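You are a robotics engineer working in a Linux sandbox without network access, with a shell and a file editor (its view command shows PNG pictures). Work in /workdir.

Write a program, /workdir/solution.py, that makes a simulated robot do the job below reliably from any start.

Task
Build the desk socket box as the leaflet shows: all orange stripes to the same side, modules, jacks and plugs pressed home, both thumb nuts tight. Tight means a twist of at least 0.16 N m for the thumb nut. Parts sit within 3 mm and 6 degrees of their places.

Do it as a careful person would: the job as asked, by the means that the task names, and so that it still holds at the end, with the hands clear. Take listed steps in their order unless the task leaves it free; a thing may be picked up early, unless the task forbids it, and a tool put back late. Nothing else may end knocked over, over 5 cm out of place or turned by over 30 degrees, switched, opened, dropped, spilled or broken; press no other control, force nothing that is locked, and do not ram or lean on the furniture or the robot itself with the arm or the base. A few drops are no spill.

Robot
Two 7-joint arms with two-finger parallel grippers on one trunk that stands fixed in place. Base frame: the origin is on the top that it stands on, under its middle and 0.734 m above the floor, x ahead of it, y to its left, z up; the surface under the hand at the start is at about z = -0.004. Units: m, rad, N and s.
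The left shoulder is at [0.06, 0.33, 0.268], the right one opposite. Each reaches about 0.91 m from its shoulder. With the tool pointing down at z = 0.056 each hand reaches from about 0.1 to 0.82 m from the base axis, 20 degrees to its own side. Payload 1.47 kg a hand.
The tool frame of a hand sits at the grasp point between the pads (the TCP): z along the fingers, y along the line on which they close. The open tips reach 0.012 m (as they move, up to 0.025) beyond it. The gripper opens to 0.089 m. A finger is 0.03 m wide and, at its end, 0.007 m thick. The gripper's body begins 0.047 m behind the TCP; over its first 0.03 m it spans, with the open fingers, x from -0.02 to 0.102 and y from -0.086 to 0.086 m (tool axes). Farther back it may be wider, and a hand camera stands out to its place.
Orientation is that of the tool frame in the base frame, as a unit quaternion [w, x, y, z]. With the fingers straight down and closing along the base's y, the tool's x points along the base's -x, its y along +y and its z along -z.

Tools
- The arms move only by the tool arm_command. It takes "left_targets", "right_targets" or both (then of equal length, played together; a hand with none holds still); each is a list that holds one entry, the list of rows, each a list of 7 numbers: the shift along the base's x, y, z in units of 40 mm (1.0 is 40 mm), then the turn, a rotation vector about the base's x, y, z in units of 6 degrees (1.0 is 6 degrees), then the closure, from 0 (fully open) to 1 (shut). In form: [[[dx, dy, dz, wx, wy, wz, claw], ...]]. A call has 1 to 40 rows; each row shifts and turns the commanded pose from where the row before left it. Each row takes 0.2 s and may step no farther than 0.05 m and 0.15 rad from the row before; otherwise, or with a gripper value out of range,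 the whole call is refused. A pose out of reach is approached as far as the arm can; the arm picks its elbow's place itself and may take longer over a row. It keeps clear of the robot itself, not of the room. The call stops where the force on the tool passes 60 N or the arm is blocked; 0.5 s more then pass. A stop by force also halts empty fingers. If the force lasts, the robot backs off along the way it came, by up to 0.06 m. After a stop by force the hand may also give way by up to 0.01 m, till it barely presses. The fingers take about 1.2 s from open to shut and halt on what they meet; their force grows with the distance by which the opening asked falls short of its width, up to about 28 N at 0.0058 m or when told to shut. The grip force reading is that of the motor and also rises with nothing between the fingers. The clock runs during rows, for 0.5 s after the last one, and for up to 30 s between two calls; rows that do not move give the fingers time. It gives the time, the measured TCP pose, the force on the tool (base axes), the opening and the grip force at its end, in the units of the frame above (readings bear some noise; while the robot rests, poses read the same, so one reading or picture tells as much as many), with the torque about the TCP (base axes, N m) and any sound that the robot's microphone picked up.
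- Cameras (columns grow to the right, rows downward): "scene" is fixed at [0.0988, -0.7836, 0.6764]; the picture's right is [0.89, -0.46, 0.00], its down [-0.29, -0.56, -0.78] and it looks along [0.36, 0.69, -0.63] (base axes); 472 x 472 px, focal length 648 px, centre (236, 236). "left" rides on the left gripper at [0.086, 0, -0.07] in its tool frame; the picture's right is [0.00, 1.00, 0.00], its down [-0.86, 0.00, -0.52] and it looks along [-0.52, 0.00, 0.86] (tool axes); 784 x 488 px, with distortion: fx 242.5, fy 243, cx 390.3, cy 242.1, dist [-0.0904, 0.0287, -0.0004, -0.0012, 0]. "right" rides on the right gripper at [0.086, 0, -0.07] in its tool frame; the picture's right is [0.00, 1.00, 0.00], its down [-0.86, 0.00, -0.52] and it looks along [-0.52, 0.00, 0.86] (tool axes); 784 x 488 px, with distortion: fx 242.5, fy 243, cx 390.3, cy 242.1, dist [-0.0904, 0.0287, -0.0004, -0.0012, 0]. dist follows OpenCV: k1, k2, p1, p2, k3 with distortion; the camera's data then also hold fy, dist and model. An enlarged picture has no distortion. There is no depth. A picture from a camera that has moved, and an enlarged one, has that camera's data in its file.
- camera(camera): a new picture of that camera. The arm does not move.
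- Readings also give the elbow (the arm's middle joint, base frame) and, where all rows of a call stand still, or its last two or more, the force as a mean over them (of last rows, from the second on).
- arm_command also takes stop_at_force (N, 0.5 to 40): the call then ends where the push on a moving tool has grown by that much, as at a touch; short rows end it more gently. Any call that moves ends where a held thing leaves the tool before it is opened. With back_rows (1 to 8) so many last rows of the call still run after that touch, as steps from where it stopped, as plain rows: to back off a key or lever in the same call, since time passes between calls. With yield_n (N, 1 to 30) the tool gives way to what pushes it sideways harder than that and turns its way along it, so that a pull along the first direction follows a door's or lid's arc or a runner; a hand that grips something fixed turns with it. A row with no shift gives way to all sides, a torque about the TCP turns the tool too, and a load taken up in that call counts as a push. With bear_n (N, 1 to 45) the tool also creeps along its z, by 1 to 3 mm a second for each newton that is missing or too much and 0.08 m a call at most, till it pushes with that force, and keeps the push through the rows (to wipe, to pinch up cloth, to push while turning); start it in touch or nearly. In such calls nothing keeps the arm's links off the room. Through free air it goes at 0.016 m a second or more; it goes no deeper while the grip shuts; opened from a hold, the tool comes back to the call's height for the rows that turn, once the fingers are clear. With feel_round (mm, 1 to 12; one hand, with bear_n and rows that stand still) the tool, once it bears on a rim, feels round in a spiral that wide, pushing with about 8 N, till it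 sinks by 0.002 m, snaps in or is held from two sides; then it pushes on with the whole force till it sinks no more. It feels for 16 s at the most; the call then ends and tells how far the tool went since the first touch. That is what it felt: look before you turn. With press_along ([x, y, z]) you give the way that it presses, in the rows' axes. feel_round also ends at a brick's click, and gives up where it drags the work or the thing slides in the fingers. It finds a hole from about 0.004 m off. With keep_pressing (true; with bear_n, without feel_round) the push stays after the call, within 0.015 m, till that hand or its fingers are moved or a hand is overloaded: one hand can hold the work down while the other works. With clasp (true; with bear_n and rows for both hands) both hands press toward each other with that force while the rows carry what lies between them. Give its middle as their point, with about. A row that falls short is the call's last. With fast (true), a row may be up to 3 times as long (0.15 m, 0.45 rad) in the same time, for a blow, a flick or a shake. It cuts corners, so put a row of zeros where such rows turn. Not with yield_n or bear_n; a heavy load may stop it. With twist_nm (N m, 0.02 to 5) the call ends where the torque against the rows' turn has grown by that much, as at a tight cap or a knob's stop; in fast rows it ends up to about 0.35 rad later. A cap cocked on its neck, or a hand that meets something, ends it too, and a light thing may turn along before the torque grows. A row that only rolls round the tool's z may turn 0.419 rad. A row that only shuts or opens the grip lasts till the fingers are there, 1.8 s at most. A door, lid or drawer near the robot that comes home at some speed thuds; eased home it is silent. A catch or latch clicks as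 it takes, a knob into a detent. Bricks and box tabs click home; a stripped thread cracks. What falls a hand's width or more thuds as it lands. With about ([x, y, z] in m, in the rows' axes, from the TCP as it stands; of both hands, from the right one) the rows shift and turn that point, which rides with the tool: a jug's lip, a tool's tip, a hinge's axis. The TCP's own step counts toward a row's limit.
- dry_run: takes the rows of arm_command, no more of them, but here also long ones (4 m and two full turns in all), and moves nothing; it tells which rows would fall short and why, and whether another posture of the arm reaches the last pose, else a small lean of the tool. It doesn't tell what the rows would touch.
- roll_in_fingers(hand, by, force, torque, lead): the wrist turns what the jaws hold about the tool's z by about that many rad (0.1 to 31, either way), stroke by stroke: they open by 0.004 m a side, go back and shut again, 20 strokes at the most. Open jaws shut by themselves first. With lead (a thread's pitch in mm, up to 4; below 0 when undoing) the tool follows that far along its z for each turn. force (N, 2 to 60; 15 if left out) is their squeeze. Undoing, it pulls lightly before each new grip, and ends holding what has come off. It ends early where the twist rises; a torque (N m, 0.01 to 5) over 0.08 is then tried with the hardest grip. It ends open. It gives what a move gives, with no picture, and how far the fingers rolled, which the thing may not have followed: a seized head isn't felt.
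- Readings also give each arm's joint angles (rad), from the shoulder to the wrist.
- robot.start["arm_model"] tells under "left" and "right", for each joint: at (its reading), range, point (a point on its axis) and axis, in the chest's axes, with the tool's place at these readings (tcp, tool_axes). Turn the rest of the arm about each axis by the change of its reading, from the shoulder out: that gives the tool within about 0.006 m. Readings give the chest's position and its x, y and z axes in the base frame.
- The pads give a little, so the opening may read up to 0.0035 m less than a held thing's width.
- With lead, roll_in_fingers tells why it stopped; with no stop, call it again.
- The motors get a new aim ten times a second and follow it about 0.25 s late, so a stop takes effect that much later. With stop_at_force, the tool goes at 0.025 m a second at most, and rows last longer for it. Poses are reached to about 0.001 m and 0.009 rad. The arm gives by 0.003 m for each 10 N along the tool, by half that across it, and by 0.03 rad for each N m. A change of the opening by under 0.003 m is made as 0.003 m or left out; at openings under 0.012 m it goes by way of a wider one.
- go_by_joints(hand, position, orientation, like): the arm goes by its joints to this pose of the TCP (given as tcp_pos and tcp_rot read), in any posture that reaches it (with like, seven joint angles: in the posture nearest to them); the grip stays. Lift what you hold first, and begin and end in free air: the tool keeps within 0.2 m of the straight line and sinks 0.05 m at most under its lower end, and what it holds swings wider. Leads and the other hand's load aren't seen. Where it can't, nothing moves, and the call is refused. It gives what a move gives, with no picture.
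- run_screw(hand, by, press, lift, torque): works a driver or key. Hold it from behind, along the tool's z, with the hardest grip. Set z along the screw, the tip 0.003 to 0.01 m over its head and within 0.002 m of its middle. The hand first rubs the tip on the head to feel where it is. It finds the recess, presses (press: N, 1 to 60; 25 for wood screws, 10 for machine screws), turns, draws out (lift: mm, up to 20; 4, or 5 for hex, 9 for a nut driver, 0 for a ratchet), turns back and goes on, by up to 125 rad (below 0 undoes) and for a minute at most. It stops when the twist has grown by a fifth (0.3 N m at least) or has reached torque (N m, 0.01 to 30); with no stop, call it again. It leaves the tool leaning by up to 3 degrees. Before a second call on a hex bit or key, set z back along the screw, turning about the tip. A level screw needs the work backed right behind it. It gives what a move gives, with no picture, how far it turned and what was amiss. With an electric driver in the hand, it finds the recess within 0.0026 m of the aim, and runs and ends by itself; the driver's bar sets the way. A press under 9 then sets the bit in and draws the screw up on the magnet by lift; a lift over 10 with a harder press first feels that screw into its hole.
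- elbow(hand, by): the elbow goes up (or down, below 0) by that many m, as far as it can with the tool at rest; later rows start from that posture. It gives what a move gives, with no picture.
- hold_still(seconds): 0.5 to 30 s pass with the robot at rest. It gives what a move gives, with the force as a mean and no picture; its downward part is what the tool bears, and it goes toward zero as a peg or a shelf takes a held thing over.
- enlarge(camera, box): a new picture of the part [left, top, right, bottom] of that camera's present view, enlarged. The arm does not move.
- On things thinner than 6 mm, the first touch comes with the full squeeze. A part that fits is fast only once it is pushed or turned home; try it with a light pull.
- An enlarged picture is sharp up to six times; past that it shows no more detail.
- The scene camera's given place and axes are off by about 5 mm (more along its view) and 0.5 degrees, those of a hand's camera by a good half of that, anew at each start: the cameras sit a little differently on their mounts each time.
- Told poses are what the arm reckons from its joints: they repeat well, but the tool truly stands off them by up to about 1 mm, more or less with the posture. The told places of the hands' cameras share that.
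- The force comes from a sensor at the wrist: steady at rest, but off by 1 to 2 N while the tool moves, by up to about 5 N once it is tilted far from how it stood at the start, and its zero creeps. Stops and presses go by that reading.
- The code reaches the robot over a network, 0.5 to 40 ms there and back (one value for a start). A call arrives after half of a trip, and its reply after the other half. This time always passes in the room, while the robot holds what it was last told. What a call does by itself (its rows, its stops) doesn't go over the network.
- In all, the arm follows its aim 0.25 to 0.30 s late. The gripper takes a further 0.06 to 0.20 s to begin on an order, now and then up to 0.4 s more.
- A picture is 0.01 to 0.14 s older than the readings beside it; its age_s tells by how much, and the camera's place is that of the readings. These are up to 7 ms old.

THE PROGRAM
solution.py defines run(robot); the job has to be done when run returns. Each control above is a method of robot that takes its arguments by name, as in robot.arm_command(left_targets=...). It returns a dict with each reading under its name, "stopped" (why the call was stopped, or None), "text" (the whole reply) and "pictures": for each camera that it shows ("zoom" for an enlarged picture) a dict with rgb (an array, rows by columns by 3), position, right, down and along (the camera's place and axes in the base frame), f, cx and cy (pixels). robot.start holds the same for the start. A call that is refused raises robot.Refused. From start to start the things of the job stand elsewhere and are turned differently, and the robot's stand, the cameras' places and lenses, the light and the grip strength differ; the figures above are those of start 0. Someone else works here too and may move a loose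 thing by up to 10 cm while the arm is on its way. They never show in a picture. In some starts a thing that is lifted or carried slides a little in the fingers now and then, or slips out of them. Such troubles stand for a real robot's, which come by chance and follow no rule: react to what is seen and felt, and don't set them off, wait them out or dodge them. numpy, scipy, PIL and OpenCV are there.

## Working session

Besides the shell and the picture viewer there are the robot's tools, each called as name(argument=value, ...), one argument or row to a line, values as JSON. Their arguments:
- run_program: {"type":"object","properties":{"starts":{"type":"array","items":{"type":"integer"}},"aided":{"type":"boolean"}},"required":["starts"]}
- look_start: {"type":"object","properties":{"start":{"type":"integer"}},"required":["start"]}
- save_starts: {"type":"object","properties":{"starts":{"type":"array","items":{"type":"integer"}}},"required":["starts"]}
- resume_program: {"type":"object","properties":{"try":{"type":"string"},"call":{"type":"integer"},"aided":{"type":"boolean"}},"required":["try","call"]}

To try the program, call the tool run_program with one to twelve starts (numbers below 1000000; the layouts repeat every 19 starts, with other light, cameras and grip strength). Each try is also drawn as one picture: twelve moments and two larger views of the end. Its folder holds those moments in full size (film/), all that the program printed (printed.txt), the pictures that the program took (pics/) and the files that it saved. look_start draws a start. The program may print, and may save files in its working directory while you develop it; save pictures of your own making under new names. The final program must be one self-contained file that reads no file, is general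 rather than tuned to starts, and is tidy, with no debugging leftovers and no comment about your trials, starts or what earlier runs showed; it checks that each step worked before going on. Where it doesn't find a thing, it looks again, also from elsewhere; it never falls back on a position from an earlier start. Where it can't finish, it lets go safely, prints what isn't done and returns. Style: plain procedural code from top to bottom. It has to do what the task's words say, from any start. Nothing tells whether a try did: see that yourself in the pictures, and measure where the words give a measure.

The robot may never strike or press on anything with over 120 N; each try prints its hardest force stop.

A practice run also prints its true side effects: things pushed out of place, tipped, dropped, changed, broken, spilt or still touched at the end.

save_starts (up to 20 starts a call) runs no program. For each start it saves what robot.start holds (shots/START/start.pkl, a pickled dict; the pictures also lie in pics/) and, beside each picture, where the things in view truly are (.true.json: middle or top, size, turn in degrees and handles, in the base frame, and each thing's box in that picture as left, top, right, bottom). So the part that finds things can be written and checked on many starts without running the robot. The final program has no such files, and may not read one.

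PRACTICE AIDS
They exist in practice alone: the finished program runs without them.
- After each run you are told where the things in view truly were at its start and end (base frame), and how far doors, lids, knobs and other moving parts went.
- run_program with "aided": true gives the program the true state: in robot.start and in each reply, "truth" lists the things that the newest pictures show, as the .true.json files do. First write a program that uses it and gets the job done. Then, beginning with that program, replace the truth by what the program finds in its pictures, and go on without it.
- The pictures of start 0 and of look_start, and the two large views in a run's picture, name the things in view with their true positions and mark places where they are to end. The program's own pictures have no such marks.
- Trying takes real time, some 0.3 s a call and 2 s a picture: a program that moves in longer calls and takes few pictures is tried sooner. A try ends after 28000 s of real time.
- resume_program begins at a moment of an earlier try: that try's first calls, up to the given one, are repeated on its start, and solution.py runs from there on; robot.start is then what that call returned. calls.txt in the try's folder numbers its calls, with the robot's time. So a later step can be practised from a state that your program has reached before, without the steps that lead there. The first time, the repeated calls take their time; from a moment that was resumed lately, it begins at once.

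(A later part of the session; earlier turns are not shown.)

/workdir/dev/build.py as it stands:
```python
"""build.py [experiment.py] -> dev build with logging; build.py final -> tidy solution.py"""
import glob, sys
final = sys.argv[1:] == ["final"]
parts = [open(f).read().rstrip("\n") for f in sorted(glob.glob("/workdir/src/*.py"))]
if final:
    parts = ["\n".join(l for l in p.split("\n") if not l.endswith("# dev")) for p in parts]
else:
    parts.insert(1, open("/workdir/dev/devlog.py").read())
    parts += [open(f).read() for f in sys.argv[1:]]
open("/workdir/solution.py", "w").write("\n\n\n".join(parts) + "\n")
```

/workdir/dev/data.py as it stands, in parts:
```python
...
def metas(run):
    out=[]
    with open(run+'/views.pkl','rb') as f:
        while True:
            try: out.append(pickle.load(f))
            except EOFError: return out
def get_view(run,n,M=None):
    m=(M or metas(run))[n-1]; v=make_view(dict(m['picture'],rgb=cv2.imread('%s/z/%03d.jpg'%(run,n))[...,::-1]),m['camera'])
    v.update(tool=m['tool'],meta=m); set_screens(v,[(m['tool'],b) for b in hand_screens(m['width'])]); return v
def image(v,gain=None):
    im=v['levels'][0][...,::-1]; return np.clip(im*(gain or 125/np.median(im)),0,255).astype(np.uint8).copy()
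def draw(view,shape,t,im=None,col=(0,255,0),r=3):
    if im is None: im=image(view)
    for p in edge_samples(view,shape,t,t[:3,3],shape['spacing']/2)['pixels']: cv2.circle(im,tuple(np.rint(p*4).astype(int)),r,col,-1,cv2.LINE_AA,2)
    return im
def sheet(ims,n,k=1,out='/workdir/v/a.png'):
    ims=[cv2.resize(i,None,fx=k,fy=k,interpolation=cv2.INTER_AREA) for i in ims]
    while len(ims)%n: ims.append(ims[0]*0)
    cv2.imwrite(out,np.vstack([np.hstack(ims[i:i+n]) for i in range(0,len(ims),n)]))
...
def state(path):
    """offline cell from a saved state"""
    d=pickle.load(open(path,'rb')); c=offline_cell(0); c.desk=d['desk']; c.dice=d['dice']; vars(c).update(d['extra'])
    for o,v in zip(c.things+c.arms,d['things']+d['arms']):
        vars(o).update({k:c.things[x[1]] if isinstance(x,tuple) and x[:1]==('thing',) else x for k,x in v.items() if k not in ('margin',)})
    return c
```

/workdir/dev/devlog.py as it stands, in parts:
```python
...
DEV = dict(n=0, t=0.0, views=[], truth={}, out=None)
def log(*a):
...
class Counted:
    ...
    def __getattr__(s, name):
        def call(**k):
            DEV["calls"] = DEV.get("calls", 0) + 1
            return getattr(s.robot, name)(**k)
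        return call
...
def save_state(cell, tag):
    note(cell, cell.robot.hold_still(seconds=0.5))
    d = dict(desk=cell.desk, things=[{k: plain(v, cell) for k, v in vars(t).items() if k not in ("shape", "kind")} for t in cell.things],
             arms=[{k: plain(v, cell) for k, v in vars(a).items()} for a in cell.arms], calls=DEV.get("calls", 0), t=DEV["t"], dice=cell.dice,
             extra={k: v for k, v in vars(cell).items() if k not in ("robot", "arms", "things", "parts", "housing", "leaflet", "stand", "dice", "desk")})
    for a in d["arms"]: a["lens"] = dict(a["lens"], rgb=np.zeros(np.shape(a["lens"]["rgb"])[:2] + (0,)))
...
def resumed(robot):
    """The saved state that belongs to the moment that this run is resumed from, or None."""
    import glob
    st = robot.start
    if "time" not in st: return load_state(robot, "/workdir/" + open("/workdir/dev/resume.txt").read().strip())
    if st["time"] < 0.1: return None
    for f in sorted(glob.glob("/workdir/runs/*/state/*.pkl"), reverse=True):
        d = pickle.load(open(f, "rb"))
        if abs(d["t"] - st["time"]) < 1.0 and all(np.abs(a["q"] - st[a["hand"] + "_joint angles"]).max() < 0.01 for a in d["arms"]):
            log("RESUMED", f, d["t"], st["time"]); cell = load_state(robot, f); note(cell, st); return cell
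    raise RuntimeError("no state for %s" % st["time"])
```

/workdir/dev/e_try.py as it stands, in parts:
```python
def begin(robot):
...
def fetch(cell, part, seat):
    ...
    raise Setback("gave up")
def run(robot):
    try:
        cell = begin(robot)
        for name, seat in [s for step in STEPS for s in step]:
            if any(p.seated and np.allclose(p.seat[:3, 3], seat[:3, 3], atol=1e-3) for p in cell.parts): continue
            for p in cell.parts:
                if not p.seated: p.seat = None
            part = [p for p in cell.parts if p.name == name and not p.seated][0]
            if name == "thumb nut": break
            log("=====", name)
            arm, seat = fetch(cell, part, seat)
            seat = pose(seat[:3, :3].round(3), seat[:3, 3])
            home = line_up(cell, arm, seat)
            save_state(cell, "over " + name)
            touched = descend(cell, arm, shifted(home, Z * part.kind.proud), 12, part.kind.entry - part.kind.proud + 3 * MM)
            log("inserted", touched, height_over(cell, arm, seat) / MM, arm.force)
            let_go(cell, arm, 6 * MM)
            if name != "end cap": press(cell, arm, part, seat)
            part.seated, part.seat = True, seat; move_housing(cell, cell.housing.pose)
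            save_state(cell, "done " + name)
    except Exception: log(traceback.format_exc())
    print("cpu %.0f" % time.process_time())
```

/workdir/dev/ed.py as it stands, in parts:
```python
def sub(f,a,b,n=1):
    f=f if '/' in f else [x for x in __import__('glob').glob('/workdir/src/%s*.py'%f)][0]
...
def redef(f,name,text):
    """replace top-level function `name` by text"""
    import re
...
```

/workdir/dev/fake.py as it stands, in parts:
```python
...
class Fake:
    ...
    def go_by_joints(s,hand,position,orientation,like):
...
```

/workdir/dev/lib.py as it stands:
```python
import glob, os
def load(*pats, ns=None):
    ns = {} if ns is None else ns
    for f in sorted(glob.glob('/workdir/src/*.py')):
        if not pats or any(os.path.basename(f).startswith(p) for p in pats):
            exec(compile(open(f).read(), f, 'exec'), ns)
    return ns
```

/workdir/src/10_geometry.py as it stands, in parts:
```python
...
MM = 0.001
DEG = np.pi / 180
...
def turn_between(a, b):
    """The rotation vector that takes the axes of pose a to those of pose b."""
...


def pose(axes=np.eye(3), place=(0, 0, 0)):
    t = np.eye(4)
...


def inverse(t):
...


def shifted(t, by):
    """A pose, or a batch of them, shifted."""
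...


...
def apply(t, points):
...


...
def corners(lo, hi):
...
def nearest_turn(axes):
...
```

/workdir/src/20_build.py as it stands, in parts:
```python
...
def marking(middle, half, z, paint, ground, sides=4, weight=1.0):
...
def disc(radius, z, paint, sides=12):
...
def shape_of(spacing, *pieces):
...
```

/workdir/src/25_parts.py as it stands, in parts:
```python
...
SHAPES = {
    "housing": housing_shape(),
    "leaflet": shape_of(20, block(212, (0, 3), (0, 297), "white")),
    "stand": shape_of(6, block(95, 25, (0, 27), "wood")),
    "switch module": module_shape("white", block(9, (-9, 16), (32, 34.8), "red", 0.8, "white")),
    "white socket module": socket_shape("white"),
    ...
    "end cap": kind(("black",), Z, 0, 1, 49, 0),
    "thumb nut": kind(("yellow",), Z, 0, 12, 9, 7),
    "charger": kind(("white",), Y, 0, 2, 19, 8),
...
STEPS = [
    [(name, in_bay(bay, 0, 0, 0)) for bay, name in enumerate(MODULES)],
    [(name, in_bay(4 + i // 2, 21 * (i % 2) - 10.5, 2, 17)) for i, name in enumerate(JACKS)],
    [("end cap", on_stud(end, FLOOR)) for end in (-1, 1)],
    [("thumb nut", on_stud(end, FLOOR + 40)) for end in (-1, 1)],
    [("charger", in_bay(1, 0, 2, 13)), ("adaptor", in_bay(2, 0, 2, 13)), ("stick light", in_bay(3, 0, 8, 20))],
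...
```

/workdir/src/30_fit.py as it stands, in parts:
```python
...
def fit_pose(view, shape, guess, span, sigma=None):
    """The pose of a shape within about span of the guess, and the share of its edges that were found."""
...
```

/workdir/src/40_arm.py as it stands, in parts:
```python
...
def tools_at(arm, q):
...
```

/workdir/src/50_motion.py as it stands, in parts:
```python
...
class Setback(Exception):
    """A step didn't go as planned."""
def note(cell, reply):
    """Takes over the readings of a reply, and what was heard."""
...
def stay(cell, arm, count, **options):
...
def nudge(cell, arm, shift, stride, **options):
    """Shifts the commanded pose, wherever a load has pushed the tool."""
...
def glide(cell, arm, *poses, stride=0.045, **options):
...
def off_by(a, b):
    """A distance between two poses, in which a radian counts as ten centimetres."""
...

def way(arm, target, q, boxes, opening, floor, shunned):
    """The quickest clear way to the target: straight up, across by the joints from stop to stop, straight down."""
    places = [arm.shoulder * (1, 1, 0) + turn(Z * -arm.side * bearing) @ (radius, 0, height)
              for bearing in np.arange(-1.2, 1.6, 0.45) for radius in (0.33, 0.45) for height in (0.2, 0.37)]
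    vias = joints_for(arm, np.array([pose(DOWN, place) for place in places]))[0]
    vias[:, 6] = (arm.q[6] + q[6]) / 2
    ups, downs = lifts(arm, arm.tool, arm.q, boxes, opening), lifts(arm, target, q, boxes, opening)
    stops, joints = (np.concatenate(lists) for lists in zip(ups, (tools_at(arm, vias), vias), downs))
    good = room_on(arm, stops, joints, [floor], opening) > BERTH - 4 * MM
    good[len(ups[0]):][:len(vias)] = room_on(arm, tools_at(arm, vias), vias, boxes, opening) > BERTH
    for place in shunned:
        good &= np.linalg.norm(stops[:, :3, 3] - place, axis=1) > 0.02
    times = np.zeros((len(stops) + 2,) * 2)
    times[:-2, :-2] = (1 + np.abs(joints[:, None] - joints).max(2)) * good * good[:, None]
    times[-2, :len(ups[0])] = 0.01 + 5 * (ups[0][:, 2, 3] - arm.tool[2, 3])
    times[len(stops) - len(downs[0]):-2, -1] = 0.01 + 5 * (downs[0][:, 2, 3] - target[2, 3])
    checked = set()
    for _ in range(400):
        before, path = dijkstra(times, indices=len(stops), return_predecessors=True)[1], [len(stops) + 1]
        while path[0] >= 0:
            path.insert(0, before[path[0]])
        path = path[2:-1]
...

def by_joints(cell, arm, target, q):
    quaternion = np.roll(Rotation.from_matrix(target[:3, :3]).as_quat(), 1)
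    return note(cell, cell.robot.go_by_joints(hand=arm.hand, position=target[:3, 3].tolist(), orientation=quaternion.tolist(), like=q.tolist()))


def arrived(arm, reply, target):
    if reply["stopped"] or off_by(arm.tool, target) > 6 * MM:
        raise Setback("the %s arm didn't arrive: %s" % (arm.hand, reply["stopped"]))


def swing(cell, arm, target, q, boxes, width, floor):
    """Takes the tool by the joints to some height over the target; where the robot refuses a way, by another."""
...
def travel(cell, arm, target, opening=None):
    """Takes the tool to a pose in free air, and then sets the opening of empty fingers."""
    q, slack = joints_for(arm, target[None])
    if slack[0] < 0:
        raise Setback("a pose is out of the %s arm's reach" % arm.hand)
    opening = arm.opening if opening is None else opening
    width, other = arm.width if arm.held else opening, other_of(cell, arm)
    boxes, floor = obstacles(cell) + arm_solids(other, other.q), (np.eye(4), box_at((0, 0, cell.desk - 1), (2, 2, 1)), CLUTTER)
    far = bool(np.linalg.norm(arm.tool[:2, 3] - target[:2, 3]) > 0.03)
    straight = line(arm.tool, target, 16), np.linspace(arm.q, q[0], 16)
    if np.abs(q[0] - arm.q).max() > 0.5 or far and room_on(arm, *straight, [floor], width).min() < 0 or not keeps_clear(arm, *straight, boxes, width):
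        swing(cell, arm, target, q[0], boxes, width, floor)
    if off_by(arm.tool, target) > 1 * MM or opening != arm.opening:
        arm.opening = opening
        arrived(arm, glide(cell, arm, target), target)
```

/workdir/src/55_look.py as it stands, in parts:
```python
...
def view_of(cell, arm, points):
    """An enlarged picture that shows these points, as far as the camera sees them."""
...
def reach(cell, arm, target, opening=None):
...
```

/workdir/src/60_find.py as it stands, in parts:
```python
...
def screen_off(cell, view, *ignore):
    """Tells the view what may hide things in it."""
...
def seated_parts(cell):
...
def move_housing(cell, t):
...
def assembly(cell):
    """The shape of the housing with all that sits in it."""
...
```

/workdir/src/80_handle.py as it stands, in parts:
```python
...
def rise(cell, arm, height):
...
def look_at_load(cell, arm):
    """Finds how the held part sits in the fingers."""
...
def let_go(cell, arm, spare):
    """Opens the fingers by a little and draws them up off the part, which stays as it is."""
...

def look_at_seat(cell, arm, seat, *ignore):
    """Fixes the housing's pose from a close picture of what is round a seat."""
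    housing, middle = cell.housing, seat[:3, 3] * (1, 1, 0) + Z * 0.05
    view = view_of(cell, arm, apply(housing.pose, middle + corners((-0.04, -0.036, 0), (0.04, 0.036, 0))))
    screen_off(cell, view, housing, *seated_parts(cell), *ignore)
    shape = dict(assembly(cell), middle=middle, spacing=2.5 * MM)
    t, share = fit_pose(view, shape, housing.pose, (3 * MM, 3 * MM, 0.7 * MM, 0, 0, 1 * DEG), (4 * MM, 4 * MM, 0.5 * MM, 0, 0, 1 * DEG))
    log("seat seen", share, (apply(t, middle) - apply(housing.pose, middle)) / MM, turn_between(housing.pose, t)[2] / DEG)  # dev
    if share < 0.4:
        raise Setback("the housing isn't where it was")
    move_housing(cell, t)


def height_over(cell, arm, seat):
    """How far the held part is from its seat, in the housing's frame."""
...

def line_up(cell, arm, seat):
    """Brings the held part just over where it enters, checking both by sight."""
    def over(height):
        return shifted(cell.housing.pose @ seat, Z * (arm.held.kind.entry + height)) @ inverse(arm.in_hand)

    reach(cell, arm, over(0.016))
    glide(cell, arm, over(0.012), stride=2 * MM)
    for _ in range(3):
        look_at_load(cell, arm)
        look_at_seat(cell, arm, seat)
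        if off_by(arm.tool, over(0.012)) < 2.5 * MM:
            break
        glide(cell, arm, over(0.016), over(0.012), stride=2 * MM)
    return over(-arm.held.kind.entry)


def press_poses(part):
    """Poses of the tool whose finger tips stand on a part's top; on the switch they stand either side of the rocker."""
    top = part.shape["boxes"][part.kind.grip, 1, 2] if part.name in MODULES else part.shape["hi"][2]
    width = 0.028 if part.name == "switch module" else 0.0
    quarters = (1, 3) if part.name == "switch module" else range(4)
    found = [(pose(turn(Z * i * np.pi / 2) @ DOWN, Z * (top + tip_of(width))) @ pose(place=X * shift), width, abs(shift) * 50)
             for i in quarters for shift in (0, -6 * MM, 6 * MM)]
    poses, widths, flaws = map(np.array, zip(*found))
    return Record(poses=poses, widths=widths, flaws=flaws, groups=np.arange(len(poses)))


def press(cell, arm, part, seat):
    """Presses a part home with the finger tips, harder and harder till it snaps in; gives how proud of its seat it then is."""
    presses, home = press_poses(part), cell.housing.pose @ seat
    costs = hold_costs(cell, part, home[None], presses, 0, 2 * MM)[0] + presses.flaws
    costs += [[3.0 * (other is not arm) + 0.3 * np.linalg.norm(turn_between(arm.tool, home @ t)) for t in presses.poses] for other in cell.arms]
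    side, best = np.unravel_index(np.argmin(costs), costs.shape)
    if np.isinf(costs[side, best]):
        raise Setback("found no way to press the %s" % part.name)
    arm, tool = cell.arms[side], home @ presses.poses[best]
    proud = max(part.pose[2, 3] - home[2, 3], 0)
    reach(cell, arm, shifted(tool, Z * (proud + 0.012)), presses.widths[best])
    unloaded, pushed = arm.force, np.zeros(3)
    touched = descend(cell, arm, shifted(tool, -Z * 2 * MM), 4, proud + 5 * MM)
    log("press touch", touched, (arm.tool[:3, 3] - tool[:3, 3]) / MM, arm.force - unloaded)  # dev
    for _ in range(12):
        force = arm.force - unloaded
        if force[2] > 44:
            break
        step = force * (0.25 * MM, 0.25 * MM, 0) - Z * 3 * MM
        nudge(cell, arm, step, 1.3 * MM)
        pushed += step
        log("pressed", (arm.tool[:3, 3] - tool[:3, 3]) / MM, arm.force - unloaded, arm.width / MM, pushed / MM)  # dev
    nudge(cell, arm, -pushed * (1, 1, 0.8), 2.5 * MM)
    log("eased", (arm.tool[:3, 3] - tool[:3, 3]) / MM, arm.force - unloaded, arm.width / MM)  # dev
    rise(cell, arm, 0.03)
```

View /workdir/v/a.png

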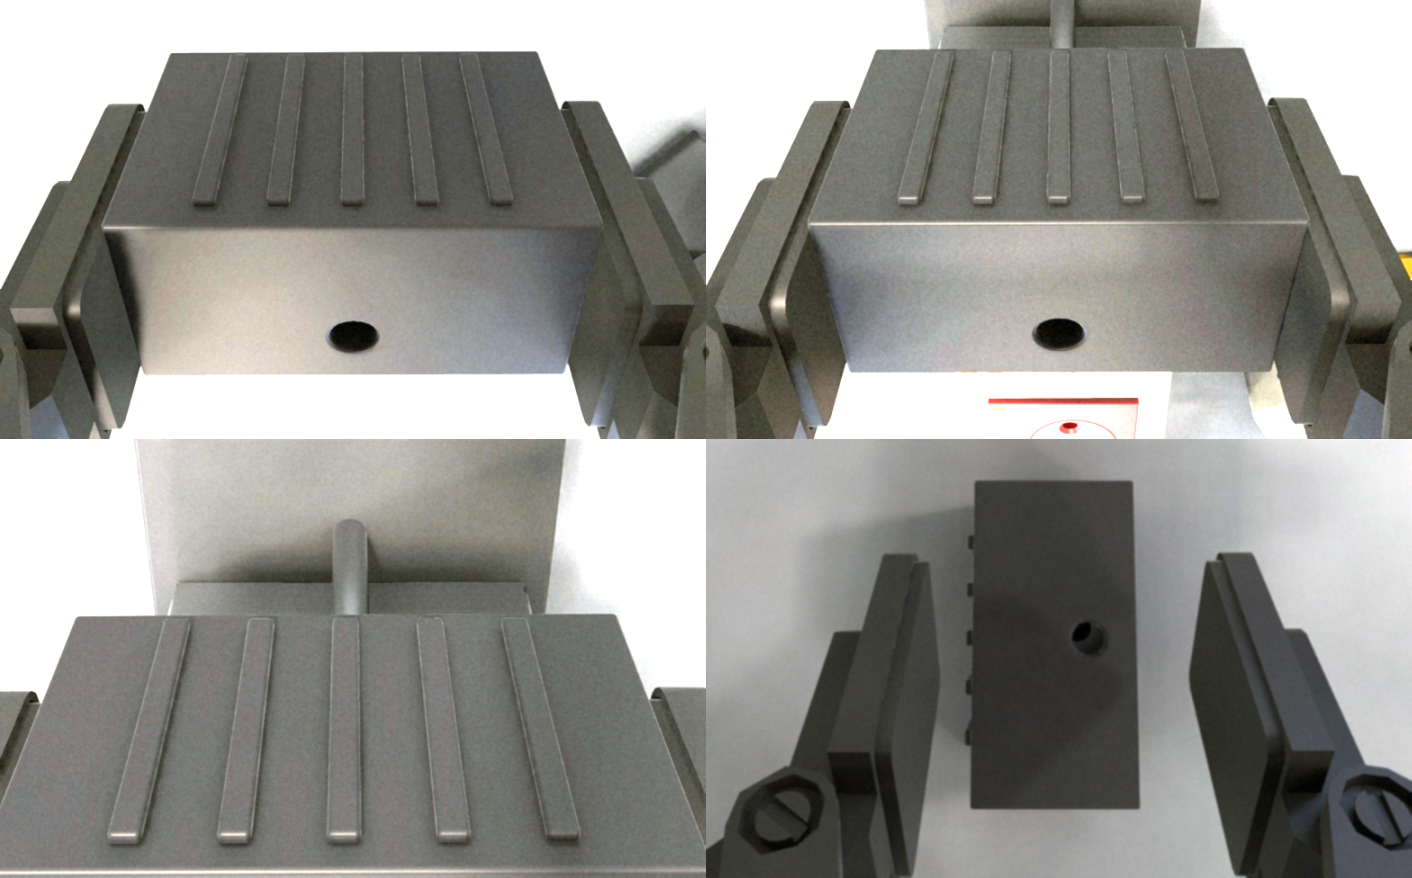

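```bash
cd /workdir && python3 - <<'E'
exec(open('dev/ed.py').read())
redef('50','by_joints','''
def by_joints(cell, arm, target, q):
    """Goes to a posture by the joints; where the robot refuses that, by rows along the same way."""
    quaternion = np.roll(Rotation.from_matrix(target[:3, :3]).as_quat(), 1)
    try:
        return note(cell, cell.robot.go_by_joints(hand=arm.hand, position=target[:3, 3].tolist(), orientation=quaternion.tolist(), like=q.tolist()))
    except cell.robot.Refused:
        log("refused", arm.hand, "from", arm.tool[:3, 3], arm.q, "to", target[:3, 3], q)  # dev
        return glide(cell, arm, *tools_at(arm, np.linspace(arm.q, q, 10)[1:-1]), target)
''')
redef('50','swing','')
sub('50','''        swing(cell, arm, target, q[0], boxes, width, floor)
''','''        stops, joints = way(cell, arm, target, q[0], boxes, width, floor)
        if stops[0][2, 3] > arm.tool[2, 3] + 4 * MM:
            arrived(arm, glide(cell, arm, stops[0]), stops[0])
        for stop, angles in zip(stops[1:], joints[1:]):
            arrived(arm, by_joints(cell, arm, stop, angles), stop)
        log("travel", arm.hand, len(stops), "level", stops[-1][2, 3], "planned", joints[-1], "off", np.abs(arm.q - joints[-1]).max())  # dev
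''')
sub('50','def way(arm, target, q, boxes, opening, floor, shunned):','def way(cell, arm, target, q, boxes, opening, floor):')
sub('50','''    for place in shunned:
        good &= np.linalg.norm(stops[:, :3, 3] - place, axis=1) > 0.02
''','')
sub('50','(1 + np.abs(joints[:, None] - joints).max(2)) * good','(1 + np.abs(joints[:, None] - joints).max(2) + 0.2 * cell.dice.random(len(stops))) * good')
redef('80','look_at_seat','''
def look_at_seat(cell, arm, seat, *ignore):
    """Fixes the housing's pose from a close picture of what is round a seat."""
    housing, middle = cell.housing, seat[:3, 3] * (1, 1, 0) + Z * 0.05
    at_end = abs(middle[0]) > 0.15
    view = view_of(cell, arm, apply(housing.pose, middle + corners((-0.04, -0.036, -0.05 * at_end), (0.04, 0.036, 0))))
    screen_off(cell, view, housing, *seated_parts(cell), *ignore)
    shape, guess = dict(assembly(cell), middle=middle, spacing=2.5 * MM), shifted(housing.pose, Z * (cell.desk - housing.pose[2, 3]))
    t, share = fit_pose(view, shape, guess, (3 * MM, 3 * MM, 0.7 * MM, 0, 0, 1 * DEG), (4 * MM, 4 * MM, 0.4 * MM, 0, 0, 1 * DEG))
    log("seat seen", share, (apply(t, middle) - apply(guess, middle)) / MM, turn_between(housing.pose, t)[2] / DEG)  # dev
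    if share < 0.4:
        raise Setback("the housing isn't where it was")
    move_housing(cell, t)
''')
redef('80','height_over','''
def over_seat(cell, arm, seat, height, outward=0.0):
    """The pose of the tool that holds its part this high over the seat."""
    return cell.housing.pose @ seat @ pose(place=(outward, 0, height)) @ inverse(arm.in_hand)


def height_over(cell, arm, seat):
    return (arm.tool @ arm.in_hand)[2, 3] - (cell.housing.pose @ seat)[2, 3]
''')
redef('80','line_up','''
def line_up(cell, arm, seat):
    """Brings the held part just over where it enters, checking both by sight."""
    entry = arm.held.kind.entry
    reach(cell, arm, over_seat(cell, arm, seat, entry + 0.014))
    for _ in range(3):
        look_at_load(cell, arm)
        look_at_seat(cell, arm, seat)
        if off_by(arm.tool, over_seat(cell, arm, seat, entry + 0.014)) < 3.5 * MM:
            break
        travel(cell, arm, over_seat(cell, arm, seat, entry + 0.014))
    glide(cell, arm, *[over_seat(cell, arm, seat, entry + height) for height in (9 * MM, 3.5 * MM)], stride=2 * MM, stop_at_force=8)


def insert(cell, arm, seat):
    """Lowers the held part into its seat till it may be let go; where it meets a rim, feels round for the hole."""
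    kind, is_cap = arm.held.kind, arm.held.name == "end cap"
    stages = [(kind.entry + 1.5 * MM, 0), (kind.entry - 4 * MM, 0), (kind.proud, 0)]
    if is_cap:  # a cap keeps outward on its stud to pass the housing's edge
        stages[2:] = [(kind.entry - 6 * MM, 1 * MM), (kind.entry - 12 * MM, 1 * MM), (kind.entry - 20 * MM, 0), (-2 * MM, 0)]
    enough = 1.5 * MM if is_cap else kind.entry - 5 * MM
    log("lined up", (inverse(cell.housing.pose @ seat) @ arm.tool @ arm.in_hand)[:3, 3] / MM, turn_between(cell.housing.pose @ seat, arm.tool @ arm.in_hand) / DEG)  # dev
    glide(cell, arm, *[over_seat(cell, arm, seat, *stage) for stage in stages], stride=1.6 * MM, stop_at_force=12)
    log("inserted", (inverse(cell.housing.pose @ seat) @ arm.tool @ arm.in_hand)[:3, 3] / MM, arm.force)  # dev
    for _ in range(2):
        if height_over(cell, arm, seat) < enough:
            return
        stay(cell, arm, 3, bear_n=10, feel_round=3, press_along=[0, 0, -1])
        log("felt", (inverse(cell.housing.pose @ seat) @ arm.tool @ arm.in_hand)[:3, 3] / MM, arm.force)  # dev
    if height_over(cell, arm, seat) > enough:
        raise Setback("the %s didn't go in" % arm.held.name)
''')
sub('80','''    for _ in range(12):
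        force = arm.force - unloaded
        if force[2] > 44:
            break
        step = force * (0.25 * MM, 0.25 * MM, 0) - Z * 3 * MM
        nudge(cell, arm, step, 1.3 * MM)
        pushed += step
''','''    for _ in range(12):
        force = arm.force - unloaded
        if force[2] > 44 or "snap" in cell.heard:
            break
        step = force * (0.5 * MM, 0.5 * MM, 0) - Z * 4.5 * MM
        pushed = (pushed + step) * (not nudge(cell, arm, step, 1.3 * MM)["stopped"])
''')
sub('80','''    nudge(cell, arm, -pushed * (1, 1, 0.8), 2.5 * MM)
    log("eased", (arm.tool[:3, 3] - tool[:3, 3]) / MM, arm.force - unloaded, arm.width / MM)  # dev
    rise(cell, arm, 0.03)''','''    nudge(cell, arm, Z * 0.02 - pushed, 6 * MM)
    log("eased", (arm.tool[:3, 3] - tool[:3, 3]) / MM, arm.force - unloaded, arm.width / MM)  # dev''')
redef('dev/e_try.py','run','''
def run(robot):
    try:
        cell = begin(robot)
        for name, seat in [s for step in STEPS for s in step]:
            if any(p.seated and np.allclose(p.seat[:3, 3], seat[:3, 3], atol=1e-3) for p in cell.parts): continue
            part = [p for p in cell.parts if p.name == name and not p.seated][0]
            log("=====", name)
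            arm, seat = fetch(cell, part, seat)
            seat = pose(nearest_turn(seat[:3, :3]), seat[:3, 3])
            line_up(cell, arm, seat)
            cell.seat = seat
            save_state(cell, "over " + name)
            if name == "thumb nut": break
            cell.heard = ""
            insert(cell, arm, seat)
            let_go(cell, arm, 6 * MM)
            if name != "end cap": press(cell, arm, part, seat)
            part.seated, part.seat = True, seat; move_housing(cell, cell.housing.pose)
            save_state(cell, "done " + name)
    except Exception: log(traceback.format_exc())
    print("cpu %.0f" % time.process_time())
''')
sub('25','"thumb nut": kind(("yellow",), Z, 0, 12, 9, 7)','"thumb nut": kind(("yellow",), Z, 0, 12, 9, 7)')
E
python3 dev/build.py dev/e_try.py
```

```text
(no output)
```

resume_program(
  try="017_start1",
  call=476,
)

```text
start 1: the program ran to its end; ended at 708 s after 0 calls; force stops 1, the hardest at 60 N; side effects: none; picture: runs/018_start1/film.png
truly, at the start (base frame, m): socket housing middle [0.335, -0.025, 0.026], turned -101.0 degrees; end cap middle [0.086, -0.188, 0.019], turned -5.0 degrees; end cap middle [0.161, -0.197, 0.019], turned -3.0 degrees; switch module middle [0.293, 0.284, 0.017], turned 110.0 degrees; socket module middle [0.204, 0.065, 0.015], turned -52.0 degrees; socket module middle [0.372, 0.437, 0.015], turned -97.0 degrees; charging module middle [0.556, 0.492, 0.015], turned 1.0 degrees; data module middle [0.368, 0.245, 0.015], turned 2.0 degrees; phone module middle [0.455, 0.218, 0.015], turned -120.0 degrees; network jack middle [0.597, 0.283, 0.007], turned 143.0 degrees; network jack middle [0.503, 0.375, 0.007], turned 51.0 degrees; network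 jack middle [0.125, 0.004, 0.007], turned -27.0 degrees; network jack middle [0.503, 0.138, 0.007], turned -63.0 degrees; tablet charger middle [0.429, -0.076, 0.012], turned -165.0 degrees; power adaptor middle [0.277, -0.294, 0.014], turned 64.0 degrees; stick light middle [0.384, -0.334, 0.038], turned -92.0 degrees
truly, at the end (base frame, m): socket housing middle [0.337, -0.024, 0.026], turned -101.0 degrees; end cap middle [0.086, -0.188, 0.019], turned -5.0 degrees; end cap middle [0.161, -0.197, 0.019], turned -3.0 degrees; socket module middle [0.35, 0.047, 0.037], turned -101.0 degrees; socket module middle [0.341, -0.001, 0.037], turned -101.0 degrees; charging module middle [0.332, -0.048, 0.037], turned -101.0 degrees; data module middle [0.323, -0.095, 0.037], turned -101.0 degrees; phone module middle [0.315, -0.142, 0.037], turned -101.0 degrees; network jack middle [0.323, -0.106, 0.05], turned 79.0 degrees; network jack middle [0.364, 0.273, 0.007], turned 23.0 degrees; network jack middle [0.315, -0.153, 0.05], turned -101.0 degrees; tablet charger middle [0.429, -0.076, 0.012], turned -165.0 degrees; power adaptor middle [0.277, -0.294, 0.014], turned 64.0 degrees; stick light middle [0.384, -0.334, 0.038], turned -92.0 degrees; thumb nut middle [0.152, -0.128, 0.006], turned 163.0 degrees; thumb nut middle [0.464, -0.009, 0.006], turned 8.0 degrees
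cpu 1
```

```bash
cd /workdir && dev/L 018 60 170
```

```text
 0.0 Traceback (most recent call last):
 File "solution.py", line 1738, in run
 cell = begin(robot)
 File "solution.py", line 1707, in begin
 cell = resumed(robot)
 File "solution.py", line 75, in resumed
 raise RuntimeError("no state for %s" % st["time"])
RuntimeError: no state for 708.1
```

```bash
cd /workdir && sed -i 's/abs(d\["t"\] - st\["time"\]) < 1.0 and/abs(d["t"] - st["time"]) < 1.0 + 0.02 * d["t"] and/; s/\.max() < 0.01 for a in d/.max() < 0.04 for a in d/' dev/devlog.py && python3 dev/build.py dev/e_try.py; dev/L 017 400 130 | grep -v -e inspect -e pressed -e "STATE over" -e "load " | awk '$1>434 && $1<640' | cut -c1-110
```

```text
 434.4 STATE done yellow jack call 289
 434.4 ===== green jack
 434.4 plan green jack 7.5077 direct 11.2615 here 0.9769 there 0.6607
 445.7 gripped green jack 18.7 of 19.0 off [-0.085 0.742 0.548] [ 0.026 -0.363 0.293] [-0.3 0.2 0.3] 27.6
 455.0 >> stopped in row 15 TOUCH
 455.0 put down green jack True -0.1852 [-0.4 -0.1 1.3]
 457.0 plan green jack 1.2027 direct 1.2027 here 0.373 there 0.6541
 470.7 gripped green jack 18.7 of 19.0 off [-0.078 -0.142 -0.699] [ 0.006 -0.181 -0.162] [-0.4 0.3 0.2] 28.2
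 476.9 seat seen 0.9264 [1.241 0.522 0.27 ] 0.0204
 478.6 seat seen 0.931 [ 0.01 -0.077 -0.058] -0.0065
 482.5 inserted False [-0.064 -0.098 6.668] [-1.1 1.9 2.4]
 488.0 >> stopped in row 8 TOUCH
 488.0 press touch True [ 0.745 -0.041 5.877] [ 0.2 -0.1 0.2]
 493.5 >> heard: snap
 504.4 eased [ 0.545 0.459 -0.123] [ 0.8 -1.1 1.8] 0.0
 507.3 STATE done green jack call 343
 507.3 ===== purple jack
 507.3 plan purple jack 10.6385 direct inf here 1.9925 there 0.4357
 519.7 gripped purple jack 18.7 of 19.0 off [-0.423 -0.316 -0.011] [-0.08 0.277 0.05 ] [-0.6 0.3 0.3] 28.1
 532.5 >> stopped in row 15 TOUCH
 532.5 put down purple jack True 0.9378 [-0.5 0.2 0.9]
 534.8 plan purple jack 6.2545 direct 11.181 here 0.7836 there 0.4357
 555.4 gripped purple jack 19.1 of 19.0 off [0.688 0.208 0.142] [-0.137 0.471 -0.023] [-0.4 -0.4 -0.3] 27.6
 568.5 put down purple jack False -0.1918 [ 0.1 -1.1 2.2]
 570.9 plan purple jack 1.1248 direct 1.1248 here 0.373 there 0.4357
 585.7 gripped purple jack 18.7 of 19.0 off [-0.9 0.356 0.05 ] [ 0.103 -0.315 -0.161] [-0.2 0.2 0.7] 28.3
 592.8 seat seen 0.9514 [-0.042 -0.284 -0.076] 0.0222
 596.6 inserted False [0.948 0.128 9.791] [-0.4 0.9 5.9]
 602.8 >> stopped in row 7 TOUCH
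 602.8 press touch True [-0.347 -0.516 12.153] [0. 0.1 1.3]
 612.8 >> heard: snap
 619.2 eased [-0.947 -0.116 4.753] [ 0.5 -0.3 -0.2] 0.0
 621.4 STATE done purple jack call 417
 621.4 ===== red jack
 621.4 plan red jack 6.9642 direct 9.1717 here 0.8342 there 0.6607
 637.1 gripped red jack 18.7 of 19.0 off [ 0.256 -0.689 -0.295] [ 0.066 -0.102 0.243] [0.3 0.3 0.8] 27.0
 639.4 refused it found no way there; nothing moved left from [0.493 0.157 0.112] [ 0.176 0.063 0. 2.512 1.67 
```

resume_program(
  try="017_start1",
  call=476,
)

```text
start 1: the program ran to its end; ended at 708 s after 0 calls; force stops 0; side effects: none; picture: runs/019_start1/film.png
truly, at the start (base frame, m): socket housing middle [0.335, -0.025, 0.026], turned -101.0 degrees; end cap middle [0.086, -0.188, 0.019], turned -5.0 degrees; end cap middle [0.161, -0.197, 0.019], turned -3.0 degrees; switch module middle [0.293, 0.284, 0.017], turned 110.0 degrees; socket module middle [0.204, 0.065, 0.015], turned -52.0 degrees; socket module middle [0.372, 0.437, 0.015], turned -97.0 degrees; charging module middle [0.556, 0.492, 0.015], turned 1.0 degrees; data module middle [0.368, 0.245, 0.015], turned 2.0 degrees; phone module middle [0.455, 0.218, 0.015], turned -120.0 degrees; network jack middle [0.597, 0.283, 0.007], turned 143.0 degrees; network jack middle [0.503, 0.375, 0.007], turned 51.0 degrees; network jack middle [0.125, 0.004, 0.007], turned -27.0 degrees; network jack middle [0.503, 0.138, 0.007], turned -63.0 degrees; tablet charger middle [0.429, -0.076, 0.012], turned -165.0 degrees; power adaptor middle [0.277, -0.294, 0.014], turned 64.0 degrees; stick light middle [0.384, -0.334, 0.038], turned -92.0 degrees
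truly, at the end (base frame, m): socket housing middle [0.337, -0.024, 0.026], turned -101.0 degrees; end cap middle [0.086, -0.188, 0.019], turned -5.0 degrees; end cap middle [0.161, -0.197, 0.019], turned -3.0 degrees; socket module middle [0.35, 0.047, 0.037], turned -101.0 degrees; socket module middle [0.341, -0.001, 0.037], turned -101.0 degrees; charging module middle [0.332, -0.048, 0.037], turned -101.0 degrees; data module middle [0.323, -0.095, 0.037], turned -101.0 degrees; phone module middle [0.315, -0.142, 0.037], turned -101.0 degrees; network jack middle [0.323, -0.106, 0.05], turned 79.0 degrees; network jack middle [0.364, 0.273, 0.007], turned 23.0 degrees; network jack middle [0.315, -0.153, 0.05], turned -101.0 degrees; power adaptor middle [0.277, -0.294, 0.014], turned 64.0 degrees; stick light middle [0.384, -0.334, 0.038], turned -92.0 degrees; thumb nut middle [0.152, -0.128, 0.006], turned 163.0 degrees; plug rack middle [0.387, -0.265, 0.012], turned -92.0 degrees
cpu 1
```

```bash
cd /workdir && dev/L 019 60 170
```

```text
 0.0 Traceback (most recent call last):
 File "solution.py", line 1738, in run
 cell = begin(robot)
 File "solution.py", line 1707, in begin
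 cell = resumed(robot)
 File "solution.py", line 75, in resumed
 raise RuntimeError("no state for %s" % st["time"])
RuntimeError: no state for 708.1
```

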